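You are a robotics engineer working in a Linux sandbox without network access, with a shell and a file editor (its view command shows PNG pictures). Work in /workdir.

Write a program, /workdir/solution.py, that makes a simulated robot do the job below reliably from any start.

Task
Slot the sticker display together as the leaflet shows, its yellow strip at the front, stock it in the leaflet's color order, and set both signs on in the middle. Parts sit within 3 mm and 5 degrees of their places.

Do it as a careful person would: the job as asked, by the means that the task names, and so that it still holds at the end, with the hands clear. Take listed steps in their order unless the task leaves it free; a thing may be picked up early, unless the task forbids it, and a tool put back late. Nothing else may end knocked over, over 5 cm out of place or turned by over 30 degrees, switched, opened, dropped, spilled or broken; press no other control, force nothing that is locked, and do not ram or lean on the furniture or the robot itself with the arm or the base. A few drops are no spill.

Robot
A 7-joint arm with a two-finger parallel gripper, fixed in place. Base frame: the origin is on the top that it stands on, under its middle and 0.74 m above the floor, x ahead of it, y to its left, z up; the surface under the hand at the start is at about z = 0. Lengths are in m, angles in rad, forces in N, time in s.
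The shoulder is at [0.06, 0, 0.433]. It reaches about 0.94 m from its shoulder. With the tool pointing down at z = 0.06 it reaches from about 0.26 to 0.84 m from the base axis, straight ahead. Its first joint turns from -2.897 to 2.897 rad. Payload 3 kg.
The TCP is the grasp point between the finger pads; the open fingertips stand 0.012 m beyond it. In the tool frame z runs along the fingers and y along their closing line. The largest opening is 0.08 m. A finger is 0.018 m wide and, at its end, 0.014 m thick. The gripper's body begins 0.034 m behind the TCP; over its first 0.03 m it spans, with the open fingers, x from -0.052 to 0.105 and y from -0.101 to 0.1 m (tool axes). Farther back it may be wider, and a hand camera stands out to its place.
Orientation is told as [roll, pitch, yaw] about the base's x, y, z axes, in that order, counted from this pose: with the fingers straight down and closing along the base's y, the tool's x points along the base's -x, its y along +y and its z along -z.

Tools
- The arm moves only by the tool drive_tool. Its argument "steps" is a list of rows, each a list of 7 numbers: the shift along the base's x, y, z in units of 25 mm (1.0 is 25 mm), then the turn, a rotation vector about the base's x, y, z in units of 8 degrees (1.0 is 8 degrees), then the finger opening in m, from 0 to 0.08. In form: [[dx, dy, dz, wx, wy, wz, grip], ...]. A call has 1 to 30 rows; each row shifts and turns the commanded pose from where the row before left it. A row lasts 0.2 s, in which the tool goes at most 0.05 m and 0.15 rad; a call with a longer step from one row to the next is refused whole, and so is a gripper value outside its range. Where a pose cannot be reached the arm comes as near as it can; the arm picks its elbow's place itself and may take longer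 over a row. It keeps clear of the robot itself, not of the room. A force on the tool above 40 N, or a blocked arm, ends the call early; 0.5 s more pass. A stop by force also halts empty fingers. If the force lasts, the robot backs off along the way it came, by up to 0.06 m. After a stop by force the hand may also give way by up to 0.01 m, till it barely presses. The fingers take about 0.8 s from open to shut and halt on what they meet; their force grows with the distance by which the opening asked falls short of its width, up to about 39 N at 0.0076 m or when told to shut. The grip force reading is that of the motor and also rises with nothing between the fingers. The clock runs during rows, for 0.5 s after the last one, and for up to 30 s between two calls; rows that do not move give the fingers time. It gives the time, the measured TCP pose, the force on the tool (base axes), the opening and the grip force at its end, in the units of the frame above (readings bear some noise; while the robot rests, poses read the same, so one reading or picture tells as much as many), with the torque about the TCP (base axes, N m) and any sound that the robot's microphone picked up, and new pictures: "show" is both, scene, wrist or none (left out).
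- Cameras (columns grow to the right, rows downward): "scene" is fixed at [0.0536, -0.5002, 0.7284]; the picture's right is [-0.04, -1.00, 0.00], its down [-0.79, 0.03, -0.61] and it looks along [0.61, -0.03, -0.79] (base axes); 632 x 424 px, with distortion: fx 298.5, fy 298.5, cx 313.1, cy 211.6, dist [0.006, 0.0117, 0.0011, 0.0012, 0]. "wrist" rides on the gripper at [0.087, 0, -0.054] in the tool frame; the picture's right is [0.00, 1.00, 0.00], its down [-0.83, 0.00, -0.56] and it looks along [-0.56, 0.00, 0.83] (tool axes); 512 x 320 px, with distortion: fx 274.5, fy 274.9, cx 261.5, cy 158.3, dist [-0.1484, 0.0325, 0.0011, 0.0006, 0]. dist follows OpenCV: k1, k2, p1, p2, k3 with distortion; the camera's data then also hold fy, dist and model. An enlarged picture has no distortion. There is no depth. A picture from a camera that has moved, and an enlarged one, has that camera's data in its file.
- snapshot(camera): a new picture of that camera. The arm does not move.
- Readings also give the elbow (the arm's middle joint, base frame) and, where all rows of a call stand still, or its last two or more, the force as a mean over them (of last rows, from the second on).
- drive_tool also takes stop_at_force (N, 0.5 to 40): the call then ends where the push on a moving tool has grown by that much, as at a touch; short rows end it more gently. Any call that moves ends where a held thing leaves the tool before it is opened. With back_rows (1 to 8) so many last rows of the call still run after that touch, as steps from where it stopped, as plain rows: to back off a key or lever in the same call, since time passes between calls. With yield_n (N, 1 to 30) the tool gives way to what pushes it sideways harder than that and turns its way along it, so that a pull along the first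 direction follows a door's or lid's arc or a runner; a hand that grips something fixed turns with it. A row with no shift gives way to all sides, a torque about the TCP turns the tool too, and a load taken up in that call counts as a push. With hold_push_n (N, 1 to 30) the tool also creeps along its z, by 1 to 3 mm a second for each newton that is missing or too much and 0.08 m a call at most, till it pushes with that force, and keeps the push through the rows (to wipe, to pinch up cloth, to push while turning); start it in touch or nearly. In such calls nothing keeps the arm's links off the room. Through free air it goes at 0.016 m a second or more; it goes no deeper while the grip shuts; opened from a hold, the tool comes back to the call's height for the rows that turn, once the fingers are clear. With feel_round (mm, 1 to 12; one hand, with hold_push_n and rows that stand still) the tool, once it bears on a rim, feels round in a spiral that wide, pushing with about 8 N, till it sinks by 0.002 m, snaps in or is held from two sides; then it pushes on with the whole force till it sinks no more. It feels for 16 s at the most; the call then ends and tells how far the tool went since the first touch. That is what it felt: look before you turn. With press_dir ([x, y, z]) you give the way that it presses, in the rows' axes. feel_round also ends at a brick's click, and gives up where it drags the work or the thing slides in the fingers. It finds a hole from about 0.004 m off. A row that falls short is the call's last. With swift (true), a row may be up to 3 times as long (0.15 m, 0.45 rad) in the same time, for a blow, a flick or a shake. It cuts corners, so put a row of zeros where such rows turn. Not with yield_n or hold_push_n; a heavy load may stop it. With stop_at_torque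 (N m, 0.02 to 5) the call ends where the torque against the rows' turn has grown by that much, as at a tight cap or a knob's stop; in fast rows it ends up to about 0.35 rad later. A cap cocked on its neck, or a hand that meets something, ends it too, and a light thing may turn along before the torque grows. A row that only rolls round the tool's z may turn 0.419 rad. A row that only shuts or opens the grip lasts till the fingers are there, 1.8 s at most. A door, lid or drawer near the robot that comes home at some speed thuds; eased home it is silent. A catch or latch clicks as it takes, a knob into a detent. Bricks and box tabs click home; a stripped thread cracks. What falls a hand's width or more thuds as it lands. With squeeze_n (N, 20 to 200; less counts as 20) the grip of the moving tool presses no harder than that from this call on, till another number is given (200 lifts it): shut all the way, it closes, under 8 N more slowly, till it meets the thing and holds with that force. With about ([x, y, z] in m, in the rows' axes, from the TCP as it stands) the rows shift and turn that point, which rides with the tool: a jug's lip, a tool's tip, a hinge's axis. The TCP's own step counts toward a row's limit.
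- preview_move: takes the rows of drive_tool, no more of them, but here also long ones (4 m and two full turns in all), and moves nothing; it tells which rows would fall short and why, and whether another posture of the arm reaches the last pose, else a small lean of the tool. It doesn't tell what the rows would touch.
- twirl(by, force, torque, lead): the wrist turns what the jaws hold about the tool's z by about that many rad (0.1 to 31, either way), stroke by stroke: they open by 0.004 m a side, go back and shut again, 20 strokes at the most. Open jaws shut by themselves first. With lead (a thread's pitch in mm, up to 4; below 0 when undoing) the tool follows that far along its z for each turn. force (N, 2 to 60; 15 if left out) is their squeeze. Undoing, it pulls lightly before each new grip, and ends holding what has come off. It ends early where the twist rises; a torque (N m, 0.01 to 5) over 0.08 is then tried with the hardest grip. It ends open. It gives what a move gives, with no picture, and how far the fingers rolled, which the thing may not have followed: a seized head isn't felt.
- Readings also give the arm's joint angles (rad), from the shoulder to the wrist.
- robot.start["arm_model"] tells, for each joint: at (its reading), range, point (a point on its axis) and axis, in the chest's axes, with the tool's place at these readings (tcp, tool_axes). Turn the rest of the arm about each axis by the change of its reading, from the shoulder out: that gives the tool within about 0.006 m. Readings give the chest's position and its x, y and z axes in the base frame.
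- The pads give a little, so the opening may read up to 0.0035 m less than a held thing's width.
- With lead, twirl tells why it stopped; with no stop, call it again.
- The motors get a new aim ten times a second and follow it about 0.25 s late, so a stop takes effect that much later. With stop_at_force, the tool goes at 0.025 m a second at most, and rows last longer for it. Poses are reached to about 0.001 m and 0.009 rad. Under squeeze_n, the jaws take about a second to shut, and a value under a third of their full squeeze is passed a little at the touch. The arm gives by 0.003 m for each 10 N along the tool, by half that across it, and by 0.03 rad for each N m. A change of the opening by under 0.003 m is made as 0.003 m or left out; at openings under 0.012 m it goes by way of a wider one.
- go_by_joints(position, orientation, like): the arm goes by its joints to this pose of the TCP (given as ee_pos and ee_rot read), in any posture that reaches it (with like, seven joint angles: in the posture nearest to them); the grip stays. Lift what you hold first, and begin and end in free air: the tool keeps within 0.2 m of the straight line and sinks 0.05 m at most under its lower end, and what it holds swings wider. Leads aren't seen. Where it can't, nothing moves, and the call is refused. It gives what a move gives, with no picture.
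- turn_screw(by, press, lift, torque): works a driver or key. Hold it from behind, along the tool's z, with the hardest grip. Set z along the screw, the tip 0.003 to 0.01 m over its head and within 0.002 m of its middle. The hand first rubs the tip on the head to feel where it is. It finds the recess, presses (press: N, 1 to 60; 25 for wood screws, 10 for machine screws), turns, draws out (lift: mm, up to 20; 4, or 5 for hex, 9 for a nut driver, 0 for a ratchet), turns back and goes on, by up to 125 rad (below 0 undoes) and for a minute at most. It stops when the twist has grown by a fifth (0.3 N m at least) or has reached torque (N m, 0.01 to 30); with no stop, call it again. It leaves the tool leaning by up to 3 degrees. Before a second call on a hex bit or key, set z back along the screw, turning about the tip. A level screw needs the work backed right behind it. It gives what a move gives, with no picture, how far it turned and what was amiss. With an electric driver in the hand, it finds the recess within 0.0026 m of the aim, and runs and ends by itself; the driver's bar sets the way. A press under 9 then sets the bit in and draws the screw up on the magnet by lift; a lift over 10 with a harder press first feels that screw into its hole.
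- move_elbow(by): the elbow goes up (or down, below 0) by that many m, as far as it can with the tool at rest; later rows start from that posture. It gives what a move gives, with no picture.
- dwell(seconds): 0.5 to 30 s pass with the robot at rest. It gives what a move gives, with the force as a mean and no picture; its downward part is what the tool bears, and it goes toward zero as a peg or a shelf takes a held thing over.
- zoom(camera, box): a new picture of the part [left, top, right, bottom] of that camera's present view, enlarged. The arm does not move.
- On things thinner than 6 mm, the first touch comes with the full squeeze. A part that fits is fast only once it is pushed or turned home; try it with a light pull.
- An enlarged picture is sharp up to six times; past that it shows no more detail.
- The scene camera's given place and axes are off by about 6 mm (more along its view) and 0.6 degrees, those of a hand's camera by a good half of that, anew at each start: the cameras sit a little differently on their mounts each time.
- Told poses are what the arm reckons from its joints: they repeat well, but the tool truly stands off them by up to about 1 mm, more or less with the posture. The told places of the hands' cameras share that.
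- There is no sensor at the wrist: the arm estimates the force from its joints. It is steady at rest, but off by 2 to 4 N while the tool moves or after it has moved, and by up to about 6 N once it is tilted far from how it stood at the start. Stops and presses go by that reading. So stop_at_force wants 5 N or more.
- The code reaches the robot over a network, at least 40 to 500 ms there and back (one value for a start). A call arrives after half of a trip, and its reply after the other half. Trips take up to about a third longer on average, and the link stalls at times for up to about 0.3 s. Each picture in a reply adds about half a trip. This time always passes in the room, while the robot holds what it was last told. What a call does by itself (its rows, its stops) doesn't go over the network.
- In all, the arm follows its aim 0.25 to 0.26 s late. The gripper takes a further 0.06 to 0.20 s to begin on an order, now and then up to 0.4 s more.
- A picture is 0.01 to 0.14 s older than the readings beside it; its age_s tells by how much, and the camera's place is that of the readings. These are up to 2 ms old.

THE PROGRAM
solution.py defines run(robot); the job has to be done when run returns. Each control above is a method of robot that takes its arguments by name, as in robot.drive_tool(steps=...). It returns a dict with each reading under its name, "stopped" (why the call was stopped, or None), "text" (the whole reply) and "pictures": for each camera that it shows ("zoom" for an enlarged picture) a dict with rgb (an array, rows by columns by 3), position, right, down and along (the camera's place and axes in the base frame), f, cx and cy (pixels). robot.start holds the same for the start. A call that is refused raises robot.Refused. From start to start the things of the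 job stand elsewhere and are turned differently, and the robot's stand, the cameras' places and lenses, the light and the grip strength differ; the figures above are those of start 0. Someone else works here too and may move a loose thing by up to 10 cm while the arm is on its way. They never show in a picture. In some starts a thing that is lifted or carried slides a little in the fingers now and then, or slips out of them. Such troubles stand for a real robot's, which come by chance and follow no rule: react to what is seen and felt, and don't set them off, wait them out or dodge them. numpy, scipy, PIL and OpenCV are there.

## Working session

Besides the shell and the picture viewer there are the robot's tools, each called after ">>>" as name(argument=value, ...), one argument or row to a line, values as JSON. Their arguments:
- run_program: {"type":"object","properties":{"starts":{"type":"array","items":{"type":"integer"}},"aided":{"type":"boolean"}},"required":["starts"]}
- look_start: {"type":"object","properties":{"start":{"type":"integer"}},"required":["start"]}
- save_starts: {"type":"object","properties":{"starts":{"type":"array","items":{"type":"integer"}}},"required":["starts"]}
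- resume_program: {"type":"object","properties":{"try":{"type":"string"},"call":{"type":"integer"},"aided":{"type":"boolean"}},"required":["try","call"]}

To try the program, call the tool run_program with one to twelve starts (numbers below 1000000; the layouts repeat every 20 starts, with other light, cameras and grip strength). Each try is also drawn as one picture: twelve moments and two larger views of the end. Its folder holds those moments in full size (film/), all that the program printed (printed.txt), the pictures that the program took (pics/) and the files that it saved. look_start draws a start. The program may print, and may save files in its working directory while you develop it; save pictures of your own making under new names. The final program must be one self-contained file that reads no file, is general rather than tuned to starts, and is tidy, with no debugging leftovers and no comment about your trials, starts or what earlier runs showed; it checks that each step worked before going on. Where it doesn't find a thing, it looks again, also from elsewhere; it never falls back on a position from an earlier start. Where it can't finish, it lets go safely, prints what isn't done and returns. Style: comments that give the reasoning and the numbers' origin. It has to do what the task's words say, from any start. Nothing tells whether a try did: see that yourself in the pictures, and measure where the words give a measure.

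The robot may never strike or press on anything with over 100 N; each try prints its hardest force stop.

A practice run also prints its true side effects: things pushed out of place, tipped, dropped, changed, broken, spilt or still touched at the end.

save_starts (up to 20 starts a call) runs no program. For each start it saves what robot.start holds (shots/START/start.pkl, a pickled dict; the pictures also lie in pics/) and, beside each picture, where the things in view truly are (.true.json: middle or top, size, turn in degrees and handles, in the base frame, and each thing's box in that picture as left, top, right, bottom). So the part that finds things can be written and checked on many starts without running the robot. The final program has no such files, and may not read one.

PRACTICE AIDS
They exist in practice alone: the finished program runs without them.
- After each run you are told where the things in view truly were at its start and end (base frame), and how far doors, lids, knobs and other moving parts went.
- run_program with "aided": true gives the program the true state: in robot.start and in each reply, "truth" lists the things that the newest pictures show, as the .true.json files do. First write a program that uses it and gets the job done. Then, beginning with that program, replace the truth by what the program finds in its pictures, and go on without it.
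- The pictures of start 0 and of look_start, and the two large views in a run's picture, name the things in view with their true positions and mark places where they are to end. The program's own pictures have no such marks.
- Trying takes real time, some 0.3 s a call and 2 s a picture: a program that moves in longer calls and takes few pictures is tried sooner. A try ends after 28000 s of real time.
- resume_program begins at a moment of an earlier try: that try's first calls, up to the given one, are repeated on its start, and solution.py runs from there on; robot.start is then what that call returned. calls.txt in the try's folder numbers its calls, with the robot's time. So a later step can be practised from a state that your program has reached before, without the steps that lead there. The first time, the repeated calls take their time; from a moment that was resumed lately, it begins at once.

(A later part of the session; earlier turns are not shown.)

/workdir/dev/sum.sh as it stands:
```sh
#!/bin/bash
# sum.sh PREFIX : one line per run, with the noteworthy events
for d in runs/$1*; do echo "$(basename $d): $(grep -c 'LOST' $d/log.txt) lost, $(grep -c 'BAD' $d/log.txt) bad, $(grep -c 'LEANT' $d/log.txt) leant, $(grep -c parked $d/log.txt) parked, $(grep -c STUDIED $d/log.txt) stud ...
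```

>>> run_program(
  starts=[170,172,173,174,175,176,177,178,179,181,187,190],
  aided=true,
)

```text
start 170: the program ran to its end; ended at 1210 s after 475 calls; force stops 0; side effects: none; picture: runs/038_start170/film.png
truly, at the start (base frame, m): low step middle [0.304, -0.233, 0.021], turned 45.0 degrees; high step middle [0.262, -0.191, 0.033], turned 45.0 degrees; stepped side middle [0.38, -0.112, 0.06], turned 45.0 degrees; stepped side middle [0.426, -0.066, 0.06], turned 45.0 degrees; slotted rail middle [0.463, -0.393, 0.02], turned 45.0 degrees; slotted rail middle [0.424, -0.354, 0.02], turned 45.0 degrees; slotted rail middle [0.385, -0.315, 0.02], turned 45.0 degrees; back panel middle [0.346, -0.276, 0.032], turned 45.0 degrees; red sticker box middle [0.704, -0.142, 0.041], turned 20.0 degrees; orange sticker box middle [0.725, 0.035, 0.041], turned 118.0 degrees; yellow sticker box middle [0.46, -0.053, 0.041], turned -27.0 degrees; green sticker box middle [0.465, 0.025, 0.041], turned 51.0 degrees; teal sticker box middle [0.843, 0.192, 0.009], turned 143.0 degrees; blue sticker box middle [0.813, -0.04, 0.041], turned -52.0 degrees; purple sticker box middle [0.75, -0.118, 0.041], turned -53.0 degrees; pink sticker box middle [0.863, 0.061, 0.041], turned 106.0 degrees
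truly, at the end (base frame, m): stepped side middle [0.608, -0.079, 0.07], turned 45.0 degrees; stepped side middle [0.502, -0.183, 0.07], turned 45.0 degrees; slotted rail middle [0.564, -0.139, 0.062], turned 45.0 degrees; slotted rail middle [0.581, -0.157, 0.038], turned 45.0 degrees; slotted rail middle [0.547, -0.122, 0.086], turned 45.0 degrees; back panel middle [0.53, -0.105, 0.098], turned 45.0 degrees; red sticker box middle [0.538, -0.182, 0.059], turned 45.0 degrees; orange sticker box middle [0.572, -0.147, 0.059], turned 45.0 degrees; yellow sticker box middle [0.605, -0.114, 0.059], turned 45.0 degrees; green sticker box middle [0.521, -0.164, 0.083], turned -135.0 degrees; teal sticker box middle [0.555, -0.131, 0.083], turned -135.0 degrees; blue sticker box middle [0.588, -0.098, 0.083], turned -135.0 degrees; purple sticker box middle [0.504, -0.148, 0.107], turned -135.0 degrees; pink sticker box middle [0.538, -0.114, 0.107], turned 45.0 degrees; brown sticker box middle [0.572, -0.081, 0.107], turned -136.0 degrees; large sign middle [0.53, -0.105, 0.146], turned 45.0 degrees
The display is built, stocked and signed.

start 172: the program ran to its end; ended at 921 s after 392 calls; force stops 0; side effects: none; picture: runs/038_start172/film.png
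truly, at the start (base frame, m): low step middle [0.298, -0.264, 0.021], turned 57.0 degrees; high step middle [0.262, -0.191, 0.033], turned 45.0 degrees; stepped side middle [0.38, -0.112, 0.06], turned 45.0 degrees; stepped side middle [0.426, -0.066, 0.06], turned 45.0 degrees; slotted rail middle [0.463, -0.393, 0.02], turned 45.0 degrees; slotted rail middle [0.424, -0.354, 0.02], turned 45.0 degrees; slotted rail middle [0.385, -0.315, 0.02], turned 45.0 degrees; back panel middle [0.346, -0.276, 0.032], turned 45.0 degrees; red sticker box middle [0.913, 0.005, 0.041], turned -140.0 degrees; orange sticker box middle [0.736, 0.192, 0.041], turned 176.0 degrees; yellow sticker box middle [0.783, -0.093, 0.041], turned -48.0 degrees; green sticker box middle [0.678, 0.001, 0.041], turned -136.0 degrees; teal sticker box middle [0.85, 0.061, 0.041], turned 19.0 degrees; blue sticker box middle [0.687, 0.141, 0.041], turned -115.0 degrees; purple sticker box middle [0.762, 0.006, 0.041], turned -77.0 degrees; pink sticker box middle [0.781, 0.125, 0.041], turned 19.0 degrees
truly, at the end (base frame, m): stepped side middle [0.608, -0.078, 0.07], turned 45.0 degrees; stepped side middle [0.502, -0.183, 0.07], turned 45.0 degrees; slotted rail middle [0.564, -0.139, 0.062], turned 45.0 degrees; slotted rail middle [0.581, -0.157, 0.038], turned 45.0 degrees; slotted rail middle [0.546, -0.121, 0.086], turned 45.0 degrees; back panel middle [0.529, -0.104, 0.098], turned 45.0 degrees; red sticker box middle [0.538, -0.181, 0.059], turned -135.0 degrees; orange sticker box middle [0.572, -0.148, 0.059], turned -135.0 degrees; yellow sticker box middle [0.606, -0.114, 0.059], turned -135.0 degrees; green sticker box middle [0.521, -0.164, 0.083], turned -135.0 degrees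; teal sticker box middle [0.555, -0.13, 0.083], turned 45.0 degrees; blue sticker box middle [0.59, -0.097, 0.083], turned -135.0 degrees; purple sticker box middle [0.504, -0.146, 0.107], turned -135.0 degrees; pink sticker box middle [0.537, -0.113, 0.107], turned 45.0 degrees; brown sticker box middle [0.571, -0.081, 0.107], turned -135.0 degrees; large sign middle [0.529, -0.104, 0.146], turned 45.0 degrees
The display is built, stocked and signed.

start 173: the program ran to its end; ended at 754 s after 357 calls; force stops 0; side effects: none; picture: runs/038_start173/film.png
truly, at the start (base frame, m): low step middle [0.304, -0.233, 0.021], turned 45.0 degrees; high step middle [0.262, -0.191, 0.033], turned 45.0 degrees; stepped side middle [0.38, -0.112, 0.06], turned 45.0 degrees; stepped side middle [0.426, -0.066, 0.06], turned 45.0 degrees; slotted rail middle [0.463, -0.393, 0.02], turned 45.0 degrees; slotted rail middle [0.424, -0.354, 0.02], turned 45.0 degrees; slotted rail middle [0.385, -0.315, 0.02], turned 45.0 degrees; back panel middle [0.346, -0.276, 0.032], turned 45.0 degrees; red sticker box middle [0.606, -0.265, 0.041], turned 131.0 degrees; orange sticker box middle [0.813, 0.001, 0.041], turned 82.0 degrees; yellow sticker box middle [0.667, -0.046, 0.041], turned 61.0 degrees; green sticker box middle [0.708, 0.158, 0.041], turned 23.0 degrees; teal sticker box middle [0.612, 0.18, 0.041], turned -48.0 degrees; blue sticker box middle [0.627, 0.052, 0.041], turned -145.0 degrees; purple sticker box middle [0.819, 0.202, 0.009], turned -51.0 degrees; pink sticker box middle [0.728, -0.165, 0.041], turned 107.0 degrees
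truly, at the end (base frame, m): stepped side middle [0.608, -0.078, 0.07], turned 45.0 degrees; stepped side middle [0.503, -0.184, 0.07], turned 45.0 degrees; slotted rail middle [0.564, -0.14, 0.062], turned 45.0 degrees; slotted rail middle [0.581, -0.157, 0.038], turned 45.0 degrees; slotted rail middle [0.547, -0.123, 0.086], turned 45.0 degrees; back panel middle [0.53, -0.105, 0.098], turned 45.0 degrees; red sticker box middle [0.539, -0.182, 0.059], turned -135.0 degrees; orange sticker box middle [0.572, -0.149, 0.059], turned 45.0 degrees; yellow sticker box middle [0.606, -0.114, 0.059], turned 45.0 degrees; green sticker box middle [0.522, -0.164, 0.083], turned 45.0 degrees; teal sticker box middle [0.555, -0.132, 0.083], turned -135.0 degrees; blue sticker box middle [0.589, -0.098, 0.083], turned -135.0 degrees; purple sticker box middle [0.505, -0.147, 0.107], turned 45.0 degrees; pink sticker box middle [0.538, -0.115, 0.107], turned 45.0 degrees; brown sticker box middle [0.571, -0.081, 0.107], turned -136.0 degrees; large sign middle [0.529, -0.105, 0.146], turned 45.0 degrees
The display is built, stocked and signed.

start 174: the program ran to its end; ended at 664 s after 329 calls; force stops 0; side effects: none; picture: runs/038_start174/film.png
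truly, at the start (base frame, m): low step middle [0.25, -0.13, 0.021], turned 0.0 degrees; high step middle [0.25, -0.07, 0.033], turned 0.0 degrees; stepped side middle [0.39, -0.098, 0.06], turned 0.0 degrees; stepped side middle [0.455, -0.098, 0.06], turned 0.0 degrees; slotted rail middle [0.25, -0.355, 0.02], turned 0.0 degrees; slotted rail middle [0.25, -0.3, 0.02], turned 0.0 degrees; slotted rail middle [0.25, -0.245, 0.02], turned 0.0 degrees; back panel middle [0.25, -0.19, 0.032], turned 0.0 degrees; red sticker box middle [0.87, -0.315, 0.041], turned -10.0 degrees; orange sticker box middle [0.735, -0.278, 0.041], turned 153.0 degrees; yellow sticker box middle [0.637, -0.107, 0.041], turned 153.0 degrees; green sticker box middle [0.749, -0.151, 0.041], turned -60.0 degrees; teal sticker box middle [0.837, -0.361, 0.041], turned -38.0 degrees; blue sticker box middle [0.627, -0.263, 0.041], turned 89.0 degrees; purple sticker box middle [0.746, -0.219, 0.041], turned -104.0 degrees; pink sticker box middle [0.682, -0.347, 0.041], turned -58.0 degrees
truly, at the end (base frame, m): stepped side middle [0.575, -0.235, 0.07], turned 0.0 degrees; stepped side middle [0.425, -0.235, 0.07], turned 0.0 degrees; slotted rail middle [0.5, -0.223, 0.086], turned 0.0 degrees; slotted rail middle [0.5, -0.272, 0.038], turned 0.0 degrees; slotted rail middle [0.5, -0.247, 0.062], turned 0.0 degrees; back panel middle [0.5, -0.198, 0.098], turned 0.0 degrees; red sticker box middle [0.452, -0.259, 0.059], turned -180.0 degrees; orange sticker box middle [0.5, -0.259, 0.059], turned -180.0 degrees; yellow sticker box middle [0.548, -0.258, 0.059], turned -180.0 degrees; green sticker box middle [0.452, -0.236, 0.083], turned 0.0 degrees; teal sticker box middle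 [0.5, -0.235, 0.083], turned 0.0 degrees; blue sticker box middle [0.548, -0.236, 0.083], turned -180.0 degrees; purple sticker box middle [0.452, -0.212, 0.107], turned 180.0 degrees; pink sticker box middle [0.501, -0.212, 0.107], turned 0.0 degrees; brown sticker box middle [0.547, -0.212, 0.107], turned -180.0 degrees; large sign middle [0.5, -0.198, 0.146], turned 0.0 degrees
The display is built, stocked and signed.

start 175: the program ran to its end; ended at 890 s after 382 calls; force stops 0; side effects: none; picture: runs/038_start175/film.png
truly, at the start (base frame, m): low step middle [0.269, 0.085, 0.021], turned 45.0 degrees; high step middle [0.226, 0.127, 0.033], turned 45.0 degrees; stepped side middle [0.345, 0.206, 0.06], turned 45.0 degrees; stepped side middle [0.391, 0.252, 0.06], turned 45.0 degrees; slotted rail middle [0.428, -0.074, 0.02], turned 45.0 degrees; slotted rail middle [0.389, -0.035, 0.02], turned 45.0 degrees; slotted rail middle [0.35, 0.003, 0.02], turned 45.0 degrees; back panel middle [0.311, 0.042, 0.032], turned 45.0 degrees; red sticker box middle [0.585, 0.355, 0.041], turned -14.0 degrees; orange sticker box middle [0.677, 0.148, 0.041], turned 97.0 degrees; yellow sticker box middle [0.675, 0.537, 0.041], turned -43.0 degrees; green sticker box middle [0.82, 0.281, 0.041], turned 57.0 degrees; teal sticker box middle [0.512, 0.42, 0.041], turned 32.0 degrees; blue sticker box middle [0.682, 0.247, 0.041], turned 155.0 degrees; purple sticker box middle [0.62, 0.121, 0.041], turned -40.0 degrees; pink sticker box middle [0.743, 0.416, 0.041], turned 148.0 degrees
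truly, at the end (base frame, m): high step middle [0.504, 0.203, 0.051], turned 45.0 degrees; stepped side middle [0.572, 0.24, 0.07], turned 45.0 degrees; stepped side middle [0.467, 0.134, 0.07], turned 45.0 degrees; slotted rail middle [0.546, 0.162, 0.038], turned 45.0 degrees; slotted rail middle [0.528, 0.179, 0.062], turned 45.0 degrees; slotted rail middle [0.511, 0.196, 0.086], turned 45.0 degrees; back panel middle [0.494, 0.213, 0.098], turned 45.0 degrees; red sticker box middle [0.503, 0.136, 0.059], turned -135.0 degrees; orange sticker box middle [0.536, 0.17, 0.059], turned 45.0 degrees; yellow sticker box middle [0.569, 0.204, 0.059], turned 45.0 degrees; green sticker box middle [0.485, 0.153, 0.083], turned 45.0 degrees; teal sticker box middle [0.518, 0.186, 0.083], turned 45.0 degrees; blue sticker box middle [0.554, 0.22, 0.083], turned -135.0 degrees; purple sticker box middle [0.468, 0.17, 0.107], turned 45.0 degrees; pink sticker box middle [0.502, 0.204, 0.107], turned -135.0 degrees; brown sticker box middle [0.535, 0.236, 0.107], turned -135.0 degrees
The display is built, stocked and signed.

start 176: the program ran to its end; ended at 866 s after 430 calls; force stops 0; side effects: none; picture: runs/038_start176/film.png
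truly, at the start (base frame, m): low step middle [0.289, -0.233, 0.021], turned -143.0 degrees; high step middle [0.262, -0.191, 0.033], turned 45.0 degrees; stepped side middle [0.38, -0.112, 0.06], turned 45.0 degrees; stepped side middle [0.426, -0.066, 0.06], turned 45.0 degrees; slotted rail middle [0.463, -0.393, 0.02], turned 45.0 degrees; slotted rail middle [0.424, -0.354, 0.02], turned 45.0 degrees; slotted rail middle [0.385, -0.315, 0.02], turned 45.0 degrees; back panel middle [0.346, -0.276, 0.032], turned 45.0 degrees; red sticker box middle [0.737, 0.189, 0.041], turned 61.0 degrees; orange sticker box middle [0.762, 0.009, 0.041], turned -74.0 degrees; yellow sticker box middle [0.863, 0.052, 0.041], turned -65.0 degrees; green sticker box middle [0.537, -0.001, 0.041], turned -137.0 degrees; teal sticker box middle [0.598, 0.17, 0.041], turned -19.0 degrees; blue sticker box middle [0.67, -0.176, 0.041], turned 100.0 degrees; purple sticker box middle [0.716, -0.139, 0.041], turned 67.0 degrees; pink sticker box middle [0.799, -0.04, 0.041], turned 75.0 degrees
truly, at the end (base frame, m): stepped side middle [0.608, -0.079, 0.07], turned 45.0 degrees; stepped side middle [0.503, -0.184, 0.07], turned 45.0 degrees; slotted rail middle [0.547, -0.123, 0.086], turned 45.0 degrees; slotted rail middle [0.582, -0.158, 0.038], turned 45.0 degrees; slotted rail middle [0.564, -0.14, 0.062], turned 45.0 degrees; back panel middle [0.53, -0.106, 0.098], turned 45.0 degrees; red sticker box middle [0.538, -0.182, 0.059], turned 45.0 degrees; orange sticker box middle [0.572, -0.148, 0.059], turned -135.0 degrees; yellow sticker box middle [0.607, -0.115, 0.059], turned 45.0 degrees; green sticker box middle [0.521, -0.165, 0.083], turned -135.0 degrees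; teal sticker box middle [0.555, -0.131, 0.083], turned 45.0 degrees; blue sticker box middle [0.588, -0.097, 0.083], turned 45.0 degrees; purple sticker box middle [0.505, -0.148, 0.107], turned 45.0 degrees; pink sticker box middle [0.538, -0.115, 0.107], turned 45.0 degrees; brown sticker box middle [0.571, -0.081, 0.107], turned 45.0 degrees; large sign middle [0.529, -0.106, 0.146], turned 45.0 degrees
The display is built, stocked and signed.

start 177: the program ran to its end; ended at 1061 s after 480 calls; force stops 0; side effects: none; picture: runs/038_start177/film.png
truly, at the start (base frame, m): low step middle [0.15, -0.28, 0.021], turned 0.0 degrees; high step middle [0.15, -0.22, 0.033], turned 0.0 degrees; stepped side middle [0.29, -0.248, 0.06], turned 0.0 degrees; stepped side middle [0.355, -0.248, 0.06], turned 0.0 degrees; slotted rail middle [0.15, -0.505, 0.02], turned 0.0 degrees; slotted rail middle [0.15, -0.45, 0.02], turned 0.0 degrees; slotted rail middle [0.15, -0.395, 0.02], turned 0.0 degrees; back panel middle [0.15, -0.34, 0.032], turned 0.0 degrees; red sticker box middle [0.621, -0.503, 0.041], turned 101.0 degrees; orange sticker box middle [0.723, -0.199, 0.041], turned 57.0 degrees; yellow sticker box middle [0.75, -0.28, 0.041], turned -96.0 degrees; green sticker box middle [0.635, -0.398, 0.041], turned 139.0 degrees; teal sticker box middle [0.719, -0.452, 0.041], turned 11.0 degrees; blue sticker box middle [0.54, -0.308, 0.041], turned -105.0 degrees; purple sticker box middle [0.554, -0.368, 0.041], turned 42.0 degrees; pink sticker box middle [0.591, -0.28, 0.041], turned 163.0 degrees
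truly, at the end (base frame, m): stepped side middle [0.475, -0.386, 0.07], turned 0.0 degrees; stepped side middle [0.326, -0.386, 0.07], turned 0.0 degrees; slotted rail middle [0.4, -0.374, 0.086], turned 0.0 degrees; slotted rail middle [0.4, -0.398, 0.062], turned 0.0 degrees; slotted rail middle [0.4, -0.423, 0.038], turned 0.0 degrees; back panel middle [0.401, -0.35, 0.098], turned 0.0 degrees; red sticker box middle [0.352, -0.41, 0.059], turned 180.0 degrees; orange sticker box middle [0.4, -0.41, 0.059], turned 0.0 degrees; yellow sticker box middle [0.448, -0.41, 0.059], turned -179.0 degrees; green sticker box middle [0.353, -0.386, 0.083], turned 180.0 degrees; teal sticker box middle [0.401, -0.386, 0.083], turned 0.0 degrees; blue sticker box middle [0.447, -0.385, 0.083], turned -180.0 degrees; purple sticker box middle [0.353, -0.362, 0.107], turned 0.0 degrees; pink sticker box middle [0.401, -0.363, 0.107], turned 0.0 degrees; brown sticker box middle [0.448, -0.363, 0.107], turned 0.0 degrees; large sign middle [0.399, -0.35, 0.146], turned 0.0 degrees
The display is built, stocked and signed.

start 178: the program ran to its end; ended at 800 s after 373 calls; force stops 0; side effects: none; picture: runs/038_start178/film.png
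truly, at the start (base frame, m): low step middle [0.304, -0.233, 0.021], turned 45.0 degrees; high step middle [0.262, -0.191, 0.033], turned 45.0 degrees; stepped side middle [0.38, -0.112, 0.06], turned 45.0 degrees; stepped side middle [0.426, -0.066, 0.06], turned 45.0 degrees; slotted rail middle [0.463, -0.393, 0.02], turned 45.0 degrees; slotted rail middle [0.424, -0.354, 0.02], turned 45.0 degrees; slotted rail middle [0.385, -0.315, 0.02], turned 45.0 degrees; back panel middle [0.346, -0.276, 0.032], turned 45.0 degrees; red sticker box middle [0.818, 0.059, 0.041], turned -23.0 degrees; orange sticker box middle [0.614, 0.208, 0.041], turned 116.0 degrees; yellow sticker box middle [0.625, -0.216, 0.041], turned 65.0 degrees; green sticker box middle [0.682, 0.113, 0.041], turned -72.0 degrees; teal sticker box middle [0.923, 0.018, 0.041], turned -24.0 degrees; blue sticker box middle [0.864, -0.045, 0.041], turned -123.0 degrees; purple sticker box middle [0.665, -0.163, 0.041], turned 65.0 degrees; pink sticker box middle [0.869, 0.088, 0.041], turned -134.0 degrees
truly, at the end (base frame, m): stepped side middle [0.608, -0.079, 0.07], turned 45.0 degrees; stepped side middle [0.502, -0.184, 0.07], turned 45.0 degrees; slotted rail middle [0.582, -0.157, 0.038], turned 45.0 degrees; slotted rail middle [0.564, -0.14, 0.062], turned 45.0 degrees; slotted rail middle [0.546, -0.122, 0.086], turned 45.0 degrees; back panel middle [0.529, -0.105, 0.098], turned 45.0 degrees; red sticker box middle [0.538, -0.182, 0.059], turned 45.0 degrees; orange sticker box middle [0.572, -0.149, 0.059], turned 45.0 degrees; yellow sticker box middle [0.605, -0.116, 0.059], turned 45.0 degrees; green sticker box middle [0.521, -0.165, 0.083], turned -135.0 degrees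; teal sticker box middle [0.556, -0.132, 0.083], turned 45.0 degrees; blue sticker box middle [0.588, -0.097, 0.083], turned 45.0 degrees; purple sticker box middle [0.505, -0.147, 0.107], turned 45.0 degrees; pink sticker box middle [0.539, -0.114, 0.107], turned -135.0 degrees; brown sticker box middle [0.571, -0.08, 0.107], turned -135.0 degrees; large sign middle [0.529, -0.105, 0.146], turned 45.0 degrees
The display is built, stocked and signed.

start 179: the program ran to its end; ended at 901 s after 373 calls; force stops 0; side effects: none; picture: runs/038_start179/film.png
truly, at the start (base frame, m): low step middle [0.304, -0.233, 0.021], turned 45.0 degrees; high step middle [0.262, -0.191, 0.033], turned 45.0 degrees; stepped side middle [0.38, -0.112, 0.06], turned 45.0 degrees; stepped side middle [0.426, -0.066, 0.06], turned 45.0 degrees; slotted rail middle [0.463, -0.393, 0.02], turned 45.0 degrees; slotted rail middle [0.424, -0.354, 0.02], turned 45.0 degrees; slotted rail middle [0.385, -0.315, 0.02], turned 45.0 degrees; back panel middle [0.346, -0.276, 0.032], turned 45.0 degrees; red sticker box middle [0.798, 0.071, 0.041], turned 57.0 degrees; orange sticker box middle [0.871, -0.037, 0.041], turned 73.0 degrees; yellow sticker box middle [0.72, 0.229, 0.041], turned -70.0 degrees; green sticker box middle [0.656, -0.181, 0.041], turned -155.0 degrees; teal sticker box middle [0.863, 0.066, 0.041], turned 130.0 degrees; blue sticker box middle [0.721, -0.19, 0.041], turned -93.0 degrees; purple sticker box middle [0.661, 0.032, 0.041], turned 160.0 degrees; pink sticker box middle [0.542, 0.072, 0.041], turned -5.0 degrees
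truly, at the end (base frame, m): high step middle [0.54, -0.115, 0.051], turned 45.0 degrees; stepped side middle [0.502, -0.184, 0.07], turned 45.0 degrees; stepped side middle [0.608, -0.078, 0.07], turned 45.0 degrees; slotted rail middle [0.546, -0.122, 0.086], turned 45.0 degrees; slotted rail middle [0.581, -0.157, 0.038], turned 45.0 degrees; slotted rail middle [0.563, -0.139, 0.062], turned 45.0 degrees; back panel middle [0.529, -0.104, 0.098], turned 45.0 degrees; red sticker box middle [0.538, -0.182, 0.059], turned 45.0 degrees; orange sticker box middle [0.572, -0.147, 0.059], turned 45.0 degrees; yellow sticker box middle [0.605, -0.113, 0.059], turned -135.0 degrees; green sticker box middle [0.521, -0.164, 0.083], turned -135.0 degrees; teal sticker box middle [0.554, -0.132, 0.083], turned -135.0 degrees; blue sticker box middle [0.588, -0.096, 0.083], turned -135.0 degrees; purple sticker box middle [0.504, -0.148, 0.107], turned -135.0 degrees; pink sticker box middle [0.538, -0.114, 0.107], turned 45.0 degrees; brown sticker box middle [0.57, -0.081, 0.107], turned -135.0 degrees
The display is built, stocked and signed.

start 181: the program ran to its end; ended at 784 s after 371 calls; force stops 0; side effects: none; picture: runs/038_start181/film.png
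truly, at the start (base frame, m): low step middle [0.375, -0.163, 0.021], turned 45.0 degrees; high step middle [0.332, -0.12, 0.033], turned 45.0 degrees; stepped side middle [0.451, -0.041, 0.06], turned 45.0 degrees; stepped side middle [0.497, 0.005, 0.06], turned 45.0 degrees; slotted rail middle [0.534, -0.322, 0.02], turned 45.0 degrees; slotted rail middle [0.495, -0.283, 0.02], turned 45.0 degrees; slotted rail middle [0.456, -0.244, 0.02], turned 45.0 degrees; back panel middle [0.417, -0.205, 0.032], turned 45.0 degrees; red sticker box middle [0.726, 0.043, 0.041], turned 152.0 degrees; orange sticker box middle [0.841, -0.041, 0.041], turned 56.0 degrees; yellow sticker box middle [0.872, 0.168, 0.041], turned 149.0 degrees; green sticker box middle [0.87, 0.022, 0.041], turned -36.0 degrees; teal sticker box middle [0.91, 0.074, 0.041], turned 28.0 degrees; blue sticker box middle [0.695, 0.115, 0.041], turned 60.0 degrees; purple sticker box middle [0.823, 0.066, 0.041], turned 161.0 degrees; pink sticker box middle [0.779, 0.279, 0.041], turned -162.0 degrees
truly, at the end (base frame, m): stepped side middle [0.678, -0.007, 0.07], turned 45.0 degrees; stepped side middle [0.573, -0.113, 0.07], turned 45.0 degrees; slotted rail middle [0.652, -0.087, 0.038], turned 45.0 degrees; slotted rail middle [0.634, -0.069, 0.062], turned 45.0 degrees; slotted rail middle [0.617, -0.052, 0.086], turned 45.0 degrees; back panel middle [0.6, -0.034, 0.098], turned 45.0 degrees; red sticker box middle [0.609, -0.112, 0.059], turned -135.0 degrees; orange sticker box middle [0.642, -0.077, 0.059], turned 45.0 degrees; yellow sticker box middle [0.675, -0.043, 0.059], turned -135.0 degrees; green sticker box middle [0.592, -0.094, 0.083], turned 45.0 degrees; teal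 sticker box middle [0.626, -0.06, 0.083], turned 45.0 degrees; blue sticker box middle [0.66, -0.026, 0.083], turned -135.0 degrees; purple sticker box middle [0.575, -0.077, 0.107], turned -135.0 degrees; pink sticker box middle [0.608, -0.044, 0.107], turned -135.0 degrees; brown sticker box middle [0.641, -0.011, 0.107], turned 45.0 degrees; large sign middle [0.599, -0.035, 0.146], turned 45.0 degrees
The display is built, stocked and signed.

start 187: the program ran to its end; ended at 852 s after 390 calls; force stops 0; side effects: none; picture: runs/038_start187/film.png
truly, at the start (base frame, m): low step middle [0.259, -0.146, 0.021], turned 40.0 degrees; high step middle [0.262, -0.049, 0.033], turned 45.0 degrees; stepped side middle [0.38, 0.03, 0.06], turned 45.0 degrees; stepped side middle [0.426, 0.076, 0.06], turned 45.0 degrees; slotted rail middle [0.463, -0.251, 0.02], turned 45.0 degrees; slotted rail middle [0.424, -0.212, 0.02], turned 45.0 degrees; slotted rail middle [0.385, -0.173, 0.02], turned 45.0 degrees; back panel middle [0.346, -0.134, 0.032], turned 45.0 degrees; red sticker box middle [0.802, 0.076, 0.041], turned -59.0 degrees; orange sticker box middle [0.845, 0.336, 0.023], turned 51.0 degrees; yellow sticker box middle [0.75, 0.143, 0.041], turned -163.0 degrees; green sticker box middle [0.719, 0.221, 0.041], turned 133.0 degrees; teal sticker box middle [0.907, 0.179, 0.041], turned 163.0 degrees; blue sticker box middle [0.49, 0.185, 0.041], turned 41.0 degrees; purple sticker box middle [0.624, 0.223, 0.041], turned 18.0 degrees; pink sticker box middle [0.764, 0.023, 0.041], turned -68.0 degrees
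truly, at the end (base frame, m): stepped side middle [0.608, 0.063, 0.07], turned 45.0 degrees; stepped side middle [0.503, -0.043, 0.07], turned 45.0 degrees; slotted rail middle [0.565, 0.001, 0.062], turned 45.0 degrees; slotted rail middle [0.582, -0.016, 0.038], turned 45.0 degrees; slotted rail middle [0.547, 0.019, 0.086], turned 45.0 degrees; back panel middle [0.53, 0.036, 0.098], turned 45.0 degrees; red sticker box middle [0.539, -0.041, 0.059], turned -135.0 degrees; orange sticker box middle [0.573, -0.007, 0.059], turned 45.0 degrees; yellow sticker box middle [0.607, 0.026, 0.059], turned -135.0 degrees; green sticker box middle [0.523, -0.023, 0.083], turned 45.0 degrees; teal sticker box middle [0.556, 0.01, 0.083], turned -136.0 degrees; blue sticker box middle [0.59, 0.043, 0.083], turned 45.0 degrees; purple sticker box middle [0.505, -0.006, 0.107], turned -135.0 degrees; pink sticker box middle [0.539, 0.026, 0.107], turned -135.0 degrees; brown sticker box middle [0.572, 0.059, 0.107], turned -135.0 degrees; large sign middle [0.53, 0.035, 0.146], turned 45.0 degrees
The display is built, stocked and signed.

start 190: the program ran to its end; ended at 1450 s after 565 calls; force stops 0; side effects: none; picture: runs/038_start190/film.png
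truly, at the start (base frame, m): low step middle [0.304, -0.233, 0.021], turned 45.0 degrees; high step middle [0.262, -0.191, 0.033], turned 45.0 degrees; stepped side middle [0.38, -0.112, 0.06], turned 45.0 degrees; stepped side middle [0.426, -0.066, 0.06], turned 45.0 degrees; slotted rail middle [0.463, -0.393, 0.02], turned 45.0 degrees; slotted rail middle [0.424, -0.354, 0.02], turned 45.0 degrees; slotted rail middle [0.385, -0.315, 0.02], turned 45.0 degrees; back panel middle [0.346, -0.276, 0.032], turned 45.0 degrees; red sticker box middle [0.704, -0.142, 0.041], turned 20.0 degrees; orange sticker box middle [0.725, 0.035, 0.041], turned 118.0 degrees; yellow sticker box middle [0.46, -0.053, 0.041], turned -27.0 degrees; green sticker box middle [0.465, 0.025, 0.041], turned 51.0 degrees; teal sticker box middle [0.843, 0.192, 0.009], turned 143.0 degrees; blue sticker box middle [0.813, -0.04, 0.041], turned -52.0 degrees; purple sticker box middle [0.75, -0.118, 0.041], turned -53.0 degrees; pink sticker box middle [0.863, 0.061, 0.041], turned 106.0 degrees
truly, at the end (base frame, m): stepped side middle [0.502, -0.183, 0.07], turned 45.0 degrees; stepped side middle [0.608, -0.078, 0.07], turned 45.0 degrees; slotted rail middle [0.564, -0.139, 0.062], turned 45.0 degrees; slotted rail middle [0.581, -0.157, 0.038], turned 45.0 degrees; slotted rail middle [0.547, -0.122, 0.086], turned 45.0 degrees; back panel middle [0.529, -0.105, 0.098], turned 45.0 degrees; red sticker box middle [0.538, -0.182, 0.059], turned 45.0 degrees; orange sticker box middle [0.571, -0.148, 0.059], turned 45.0 degrees; yellow sticker box middle [0.604, -0.115, 0.059], turned 45.0 degrees; green sticker box middle [0.521, -0.164, 0.083], turned 45.0 degrees; teal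 sticker box middle [0.555, -0.131, 0.083], turned -135.0 degrees; blue sticker box middle [0.589, -0.097, 0.083], turned -135.0 degrees; purple sticker box middle [0.505, -0.147, 0.107], turned -135.0 degrees; pink sticker box middle [0.538, -0.114, 0.107], turned 45.0 degrees; brown sticker box middle [0.572, -0.082, 0.107], turned -135.0 degrees; large sign middle [0.529, -0.104, 0.146], turned 45.0 degrees
The display is built, stocked and signed.
```

```bash
cd /workdir; dev/sum.sh 038; grep -h "LIMIT\|STOPPED\|LEANT\|SOUND" runs/038*/log.txt | cut -c1-200 | head -20; echo; for d in runs/038*; do grep "lower" $d/log.txt | sed 's/.*F (\(.*\)).*/\1/' | awk -v d=$d '{f=sqrt($1*$1+$2*$2+$3*$3); if(f>m)m=f; n++} END{print d, n, m}'; done
```

```text
038_start170: 2 lost, 1 bad, 0 leant, 7 parked, 4 studied | 50 STOPPED stopped in row 10: the held thing ;50 LOST high step;50 it slipped out of the fingers;339 STOPPED stopped in row 4: the held thing ;339 LOST green box;339 it slipped out of the fingers;
038_start172: 1 lost, 0 bad, 0 leant, 3 parked, 3 studied | 207 STOPPED stopped in row 8: the held thing ;207 LOST yellow box;207 it slipped out of the fingers;
038_start173: 1 lost, 2 bad, 0 leant, 1 parked, 3 studied | 313 STOPPED stopped in row 30: the held thing;313 the arm fell 26 mm and 43 degrees short (;314 LOST purple box;314 it slipped out of the fingers;
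038_start174: 0 lost, 0 bad, 0 leant, 1 parked, 2 studied |
038_start175: 2 lost, 1 bad, 0 leant, 2 parked, 2 studied | 274 STOPPED stopped in row 10: the held thing;274 LOST green box;274 it slipped out of the fingers;319 STOPPED stopped in row 10: the held thing;319 LOST pink box;319 it slipped out of the fingers;
038_start176: 0 lost, 2 bad, 0 leant, 4 parked, 2 studied | 102 the arm fell 1 mm and 3 degrees short (No;124 the arm fell 3 mm and 4 degrees short (No;
038_start177: 3 lost, 0 bad, 0 leant, 3 parked, 5 studied | 244 STOPPED stopped in row 4: the held thing ;246 LOST red box;246 it slipped out of the fingers;323 STOPPED stopped in row 12: the held thing;323 the arm fell 281 mm and 116 degrees short;324 LOST brown box;324 it slipped out of the fingers;433 the header sign does not go in;
038_start178: 0 lost, 0 bad, 0 leant, 3 parked, 3 studied |
038_start179: 2 lost, 1 bad, 0 leant, 2 parked, 3 studied | 196 STOPPED stopped in row 7: the held thing ;196 the arm fell 69 mm and 6 degrees short (s;197 LOST orange box;197 it slipped out of the fingers;230 STOPPED stopped in row 9: the held thing ;230 LOST red box;230 it slipped out of the fingers;
038_start181: 0 lost, 1 bad, 0 leant, 4 parked, 1 studied | 184 it slid in the fingers;197 it slid in the fingers;
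038_start187: 0 lost, 2 bad, 0 leant, 4 parked, 2 studied |
038_start190: 3 lost, 1 bad, 0 leant, 11 parked, 6 studied | 126 STOPPED stopped in row 6: the held thing ;126 LOST rear rail;126 it slipped out of the fingers;162 STOPPED stopped in row 25: the held thing;162 LOST rear rail;162 it slipped out of the fingers;322 it slid in the fingers;398 STOPPED stopped in row 4: the held thing ;
[ 50  133s] STOPPED stopped in row 10: the held thing left the tool; the commanded pose is now the measured one | time_s: 132.7 ee_pos: [0.3629, -0.1621, 0.1608] ee_rot: [0.162, -0.178, 0.827] contact
[339  862s] STOPPED stopped in row 4: the held thing left the tool; the commanded pose is now the measured one | time_s: 862.1 ee_pos: [0.6493, -0.0278, 0.1407] ee_rot: [-0.002, -0.004, 1.478] contact
[207  515s] STOPPED stopped in row 8: the held thing left the tool; the commanded pose is now the measured one | time_s: 515.3 ee_pos: [0.7252, -0.0998, 0.0976] ee_rot: [0.002, -0.007, 0.251] contact_
[313  658s] STOPPED stopped in row 30: the held thing left the tool; the commanded pose is now the measured one | time_s: 657.6 ee_pos: [0.6887, 0.062, 0.1026] ee_rot: [0.6, -0.546, 1.173] contact_for
[274  659s] STOPPED stopped in row 10: the held thing left the tool; the commanded pose is now the measured one | time_s: 658.6 ee_pos: [0.6664, 0.2201, 0.1219] ee_rot: [-0.002, -0.262, 0.902] contact
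[319  746s] STOPPED stopped in row 10: the held thing left the tool; the commanded pose is now the measured one | time_s: 746.2 ee_pos: [0.6121, 0.3135, 0.1002] ee_rot: [0.005, -0.002, 0.087] contact_
[244  543s] STOPPED stopped in row 4: the held thing left the tool; the commanded pose is now the measured one | time_s: 542.8 ee_pos: [0.6224, -0.5028, 0.0932] ee_rot: [0.002, -0.007, -1.381] contact
[323  706s] STOPPED stopped in row 12: the held thing left the tool; the commanded pose is now the measured one | time_s: 705.9 ee_pos: [0.6678, -0.4914, 0.1036] ee_rot: [-0.187, -0.381, -0.311] conta
[454 1020s] STOPPED stopped in row 6: the held thing left the tool; the commanded pose is now the measured one | time_s: 1019.7 ee_pos: [0.5381, -0.3176, 0.2032] ee_rot: [0.0, 0.002, 0.014] contact_fo
[196  477s] STOPPED stopped in row 7: the held thing left the tool; the commanded pose is now the measured one | time_s: 477.0 ee_pos: [0.7712, -0.0411, 0.0956] ee_rot: [0.002, -0.269, -0.428] contact
[230  565s] STOPPED stopped in row 9: the held thing left the tool; the commanded pose is now the measured one | time_s: 565.2 ee_pos: [0.6898, -0.0345, 0.0999] ee_rot: [-0.005, -0.005, 0.951] contact
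[126  297s] STOPPED stopped in row 6: the held thing left the tool; the commanded pose is now the measured one | time_s: 296.6 ee_pos: [0.4133, -0.2797, 0.1329] ee_rot: [-0.002, 0.005, 0.794] contact_
[162  409s] STOPPED stopped in row 25: the held thing left the tool; the commanded pose is now the measured one | time_s: 408.8 ee_pos: [0.4383, -0.3082, 0.1317] ee_rot: [0.71, -0.181, 1.114] contact_
[398 1025s] STOPPED stopped in row 4: the held thing left the tool; the commanded pose is now the measured one | time_s: 1025.3 ee_pos: [0.8256, 0.1696, 0.0387] ee_rot: [-0.002, -0.263, 0.939] contact

runs/038_start170 31 3.74166
runs/038_start172 24 8.94427
runs/038_start173 22 2.44949
runs/038_start174 22 8.06226
runs/038_start175 24 3.74166
runs/038_start176 55 4.58258
runs/038_start177 56 548
runs/038_start178 25 3.16228
runs/038_start179 22 3.60555
runs/038_start181 23 4.58258
runs/038_start187 32 3.60555
runs/038_start190 41 1031
```

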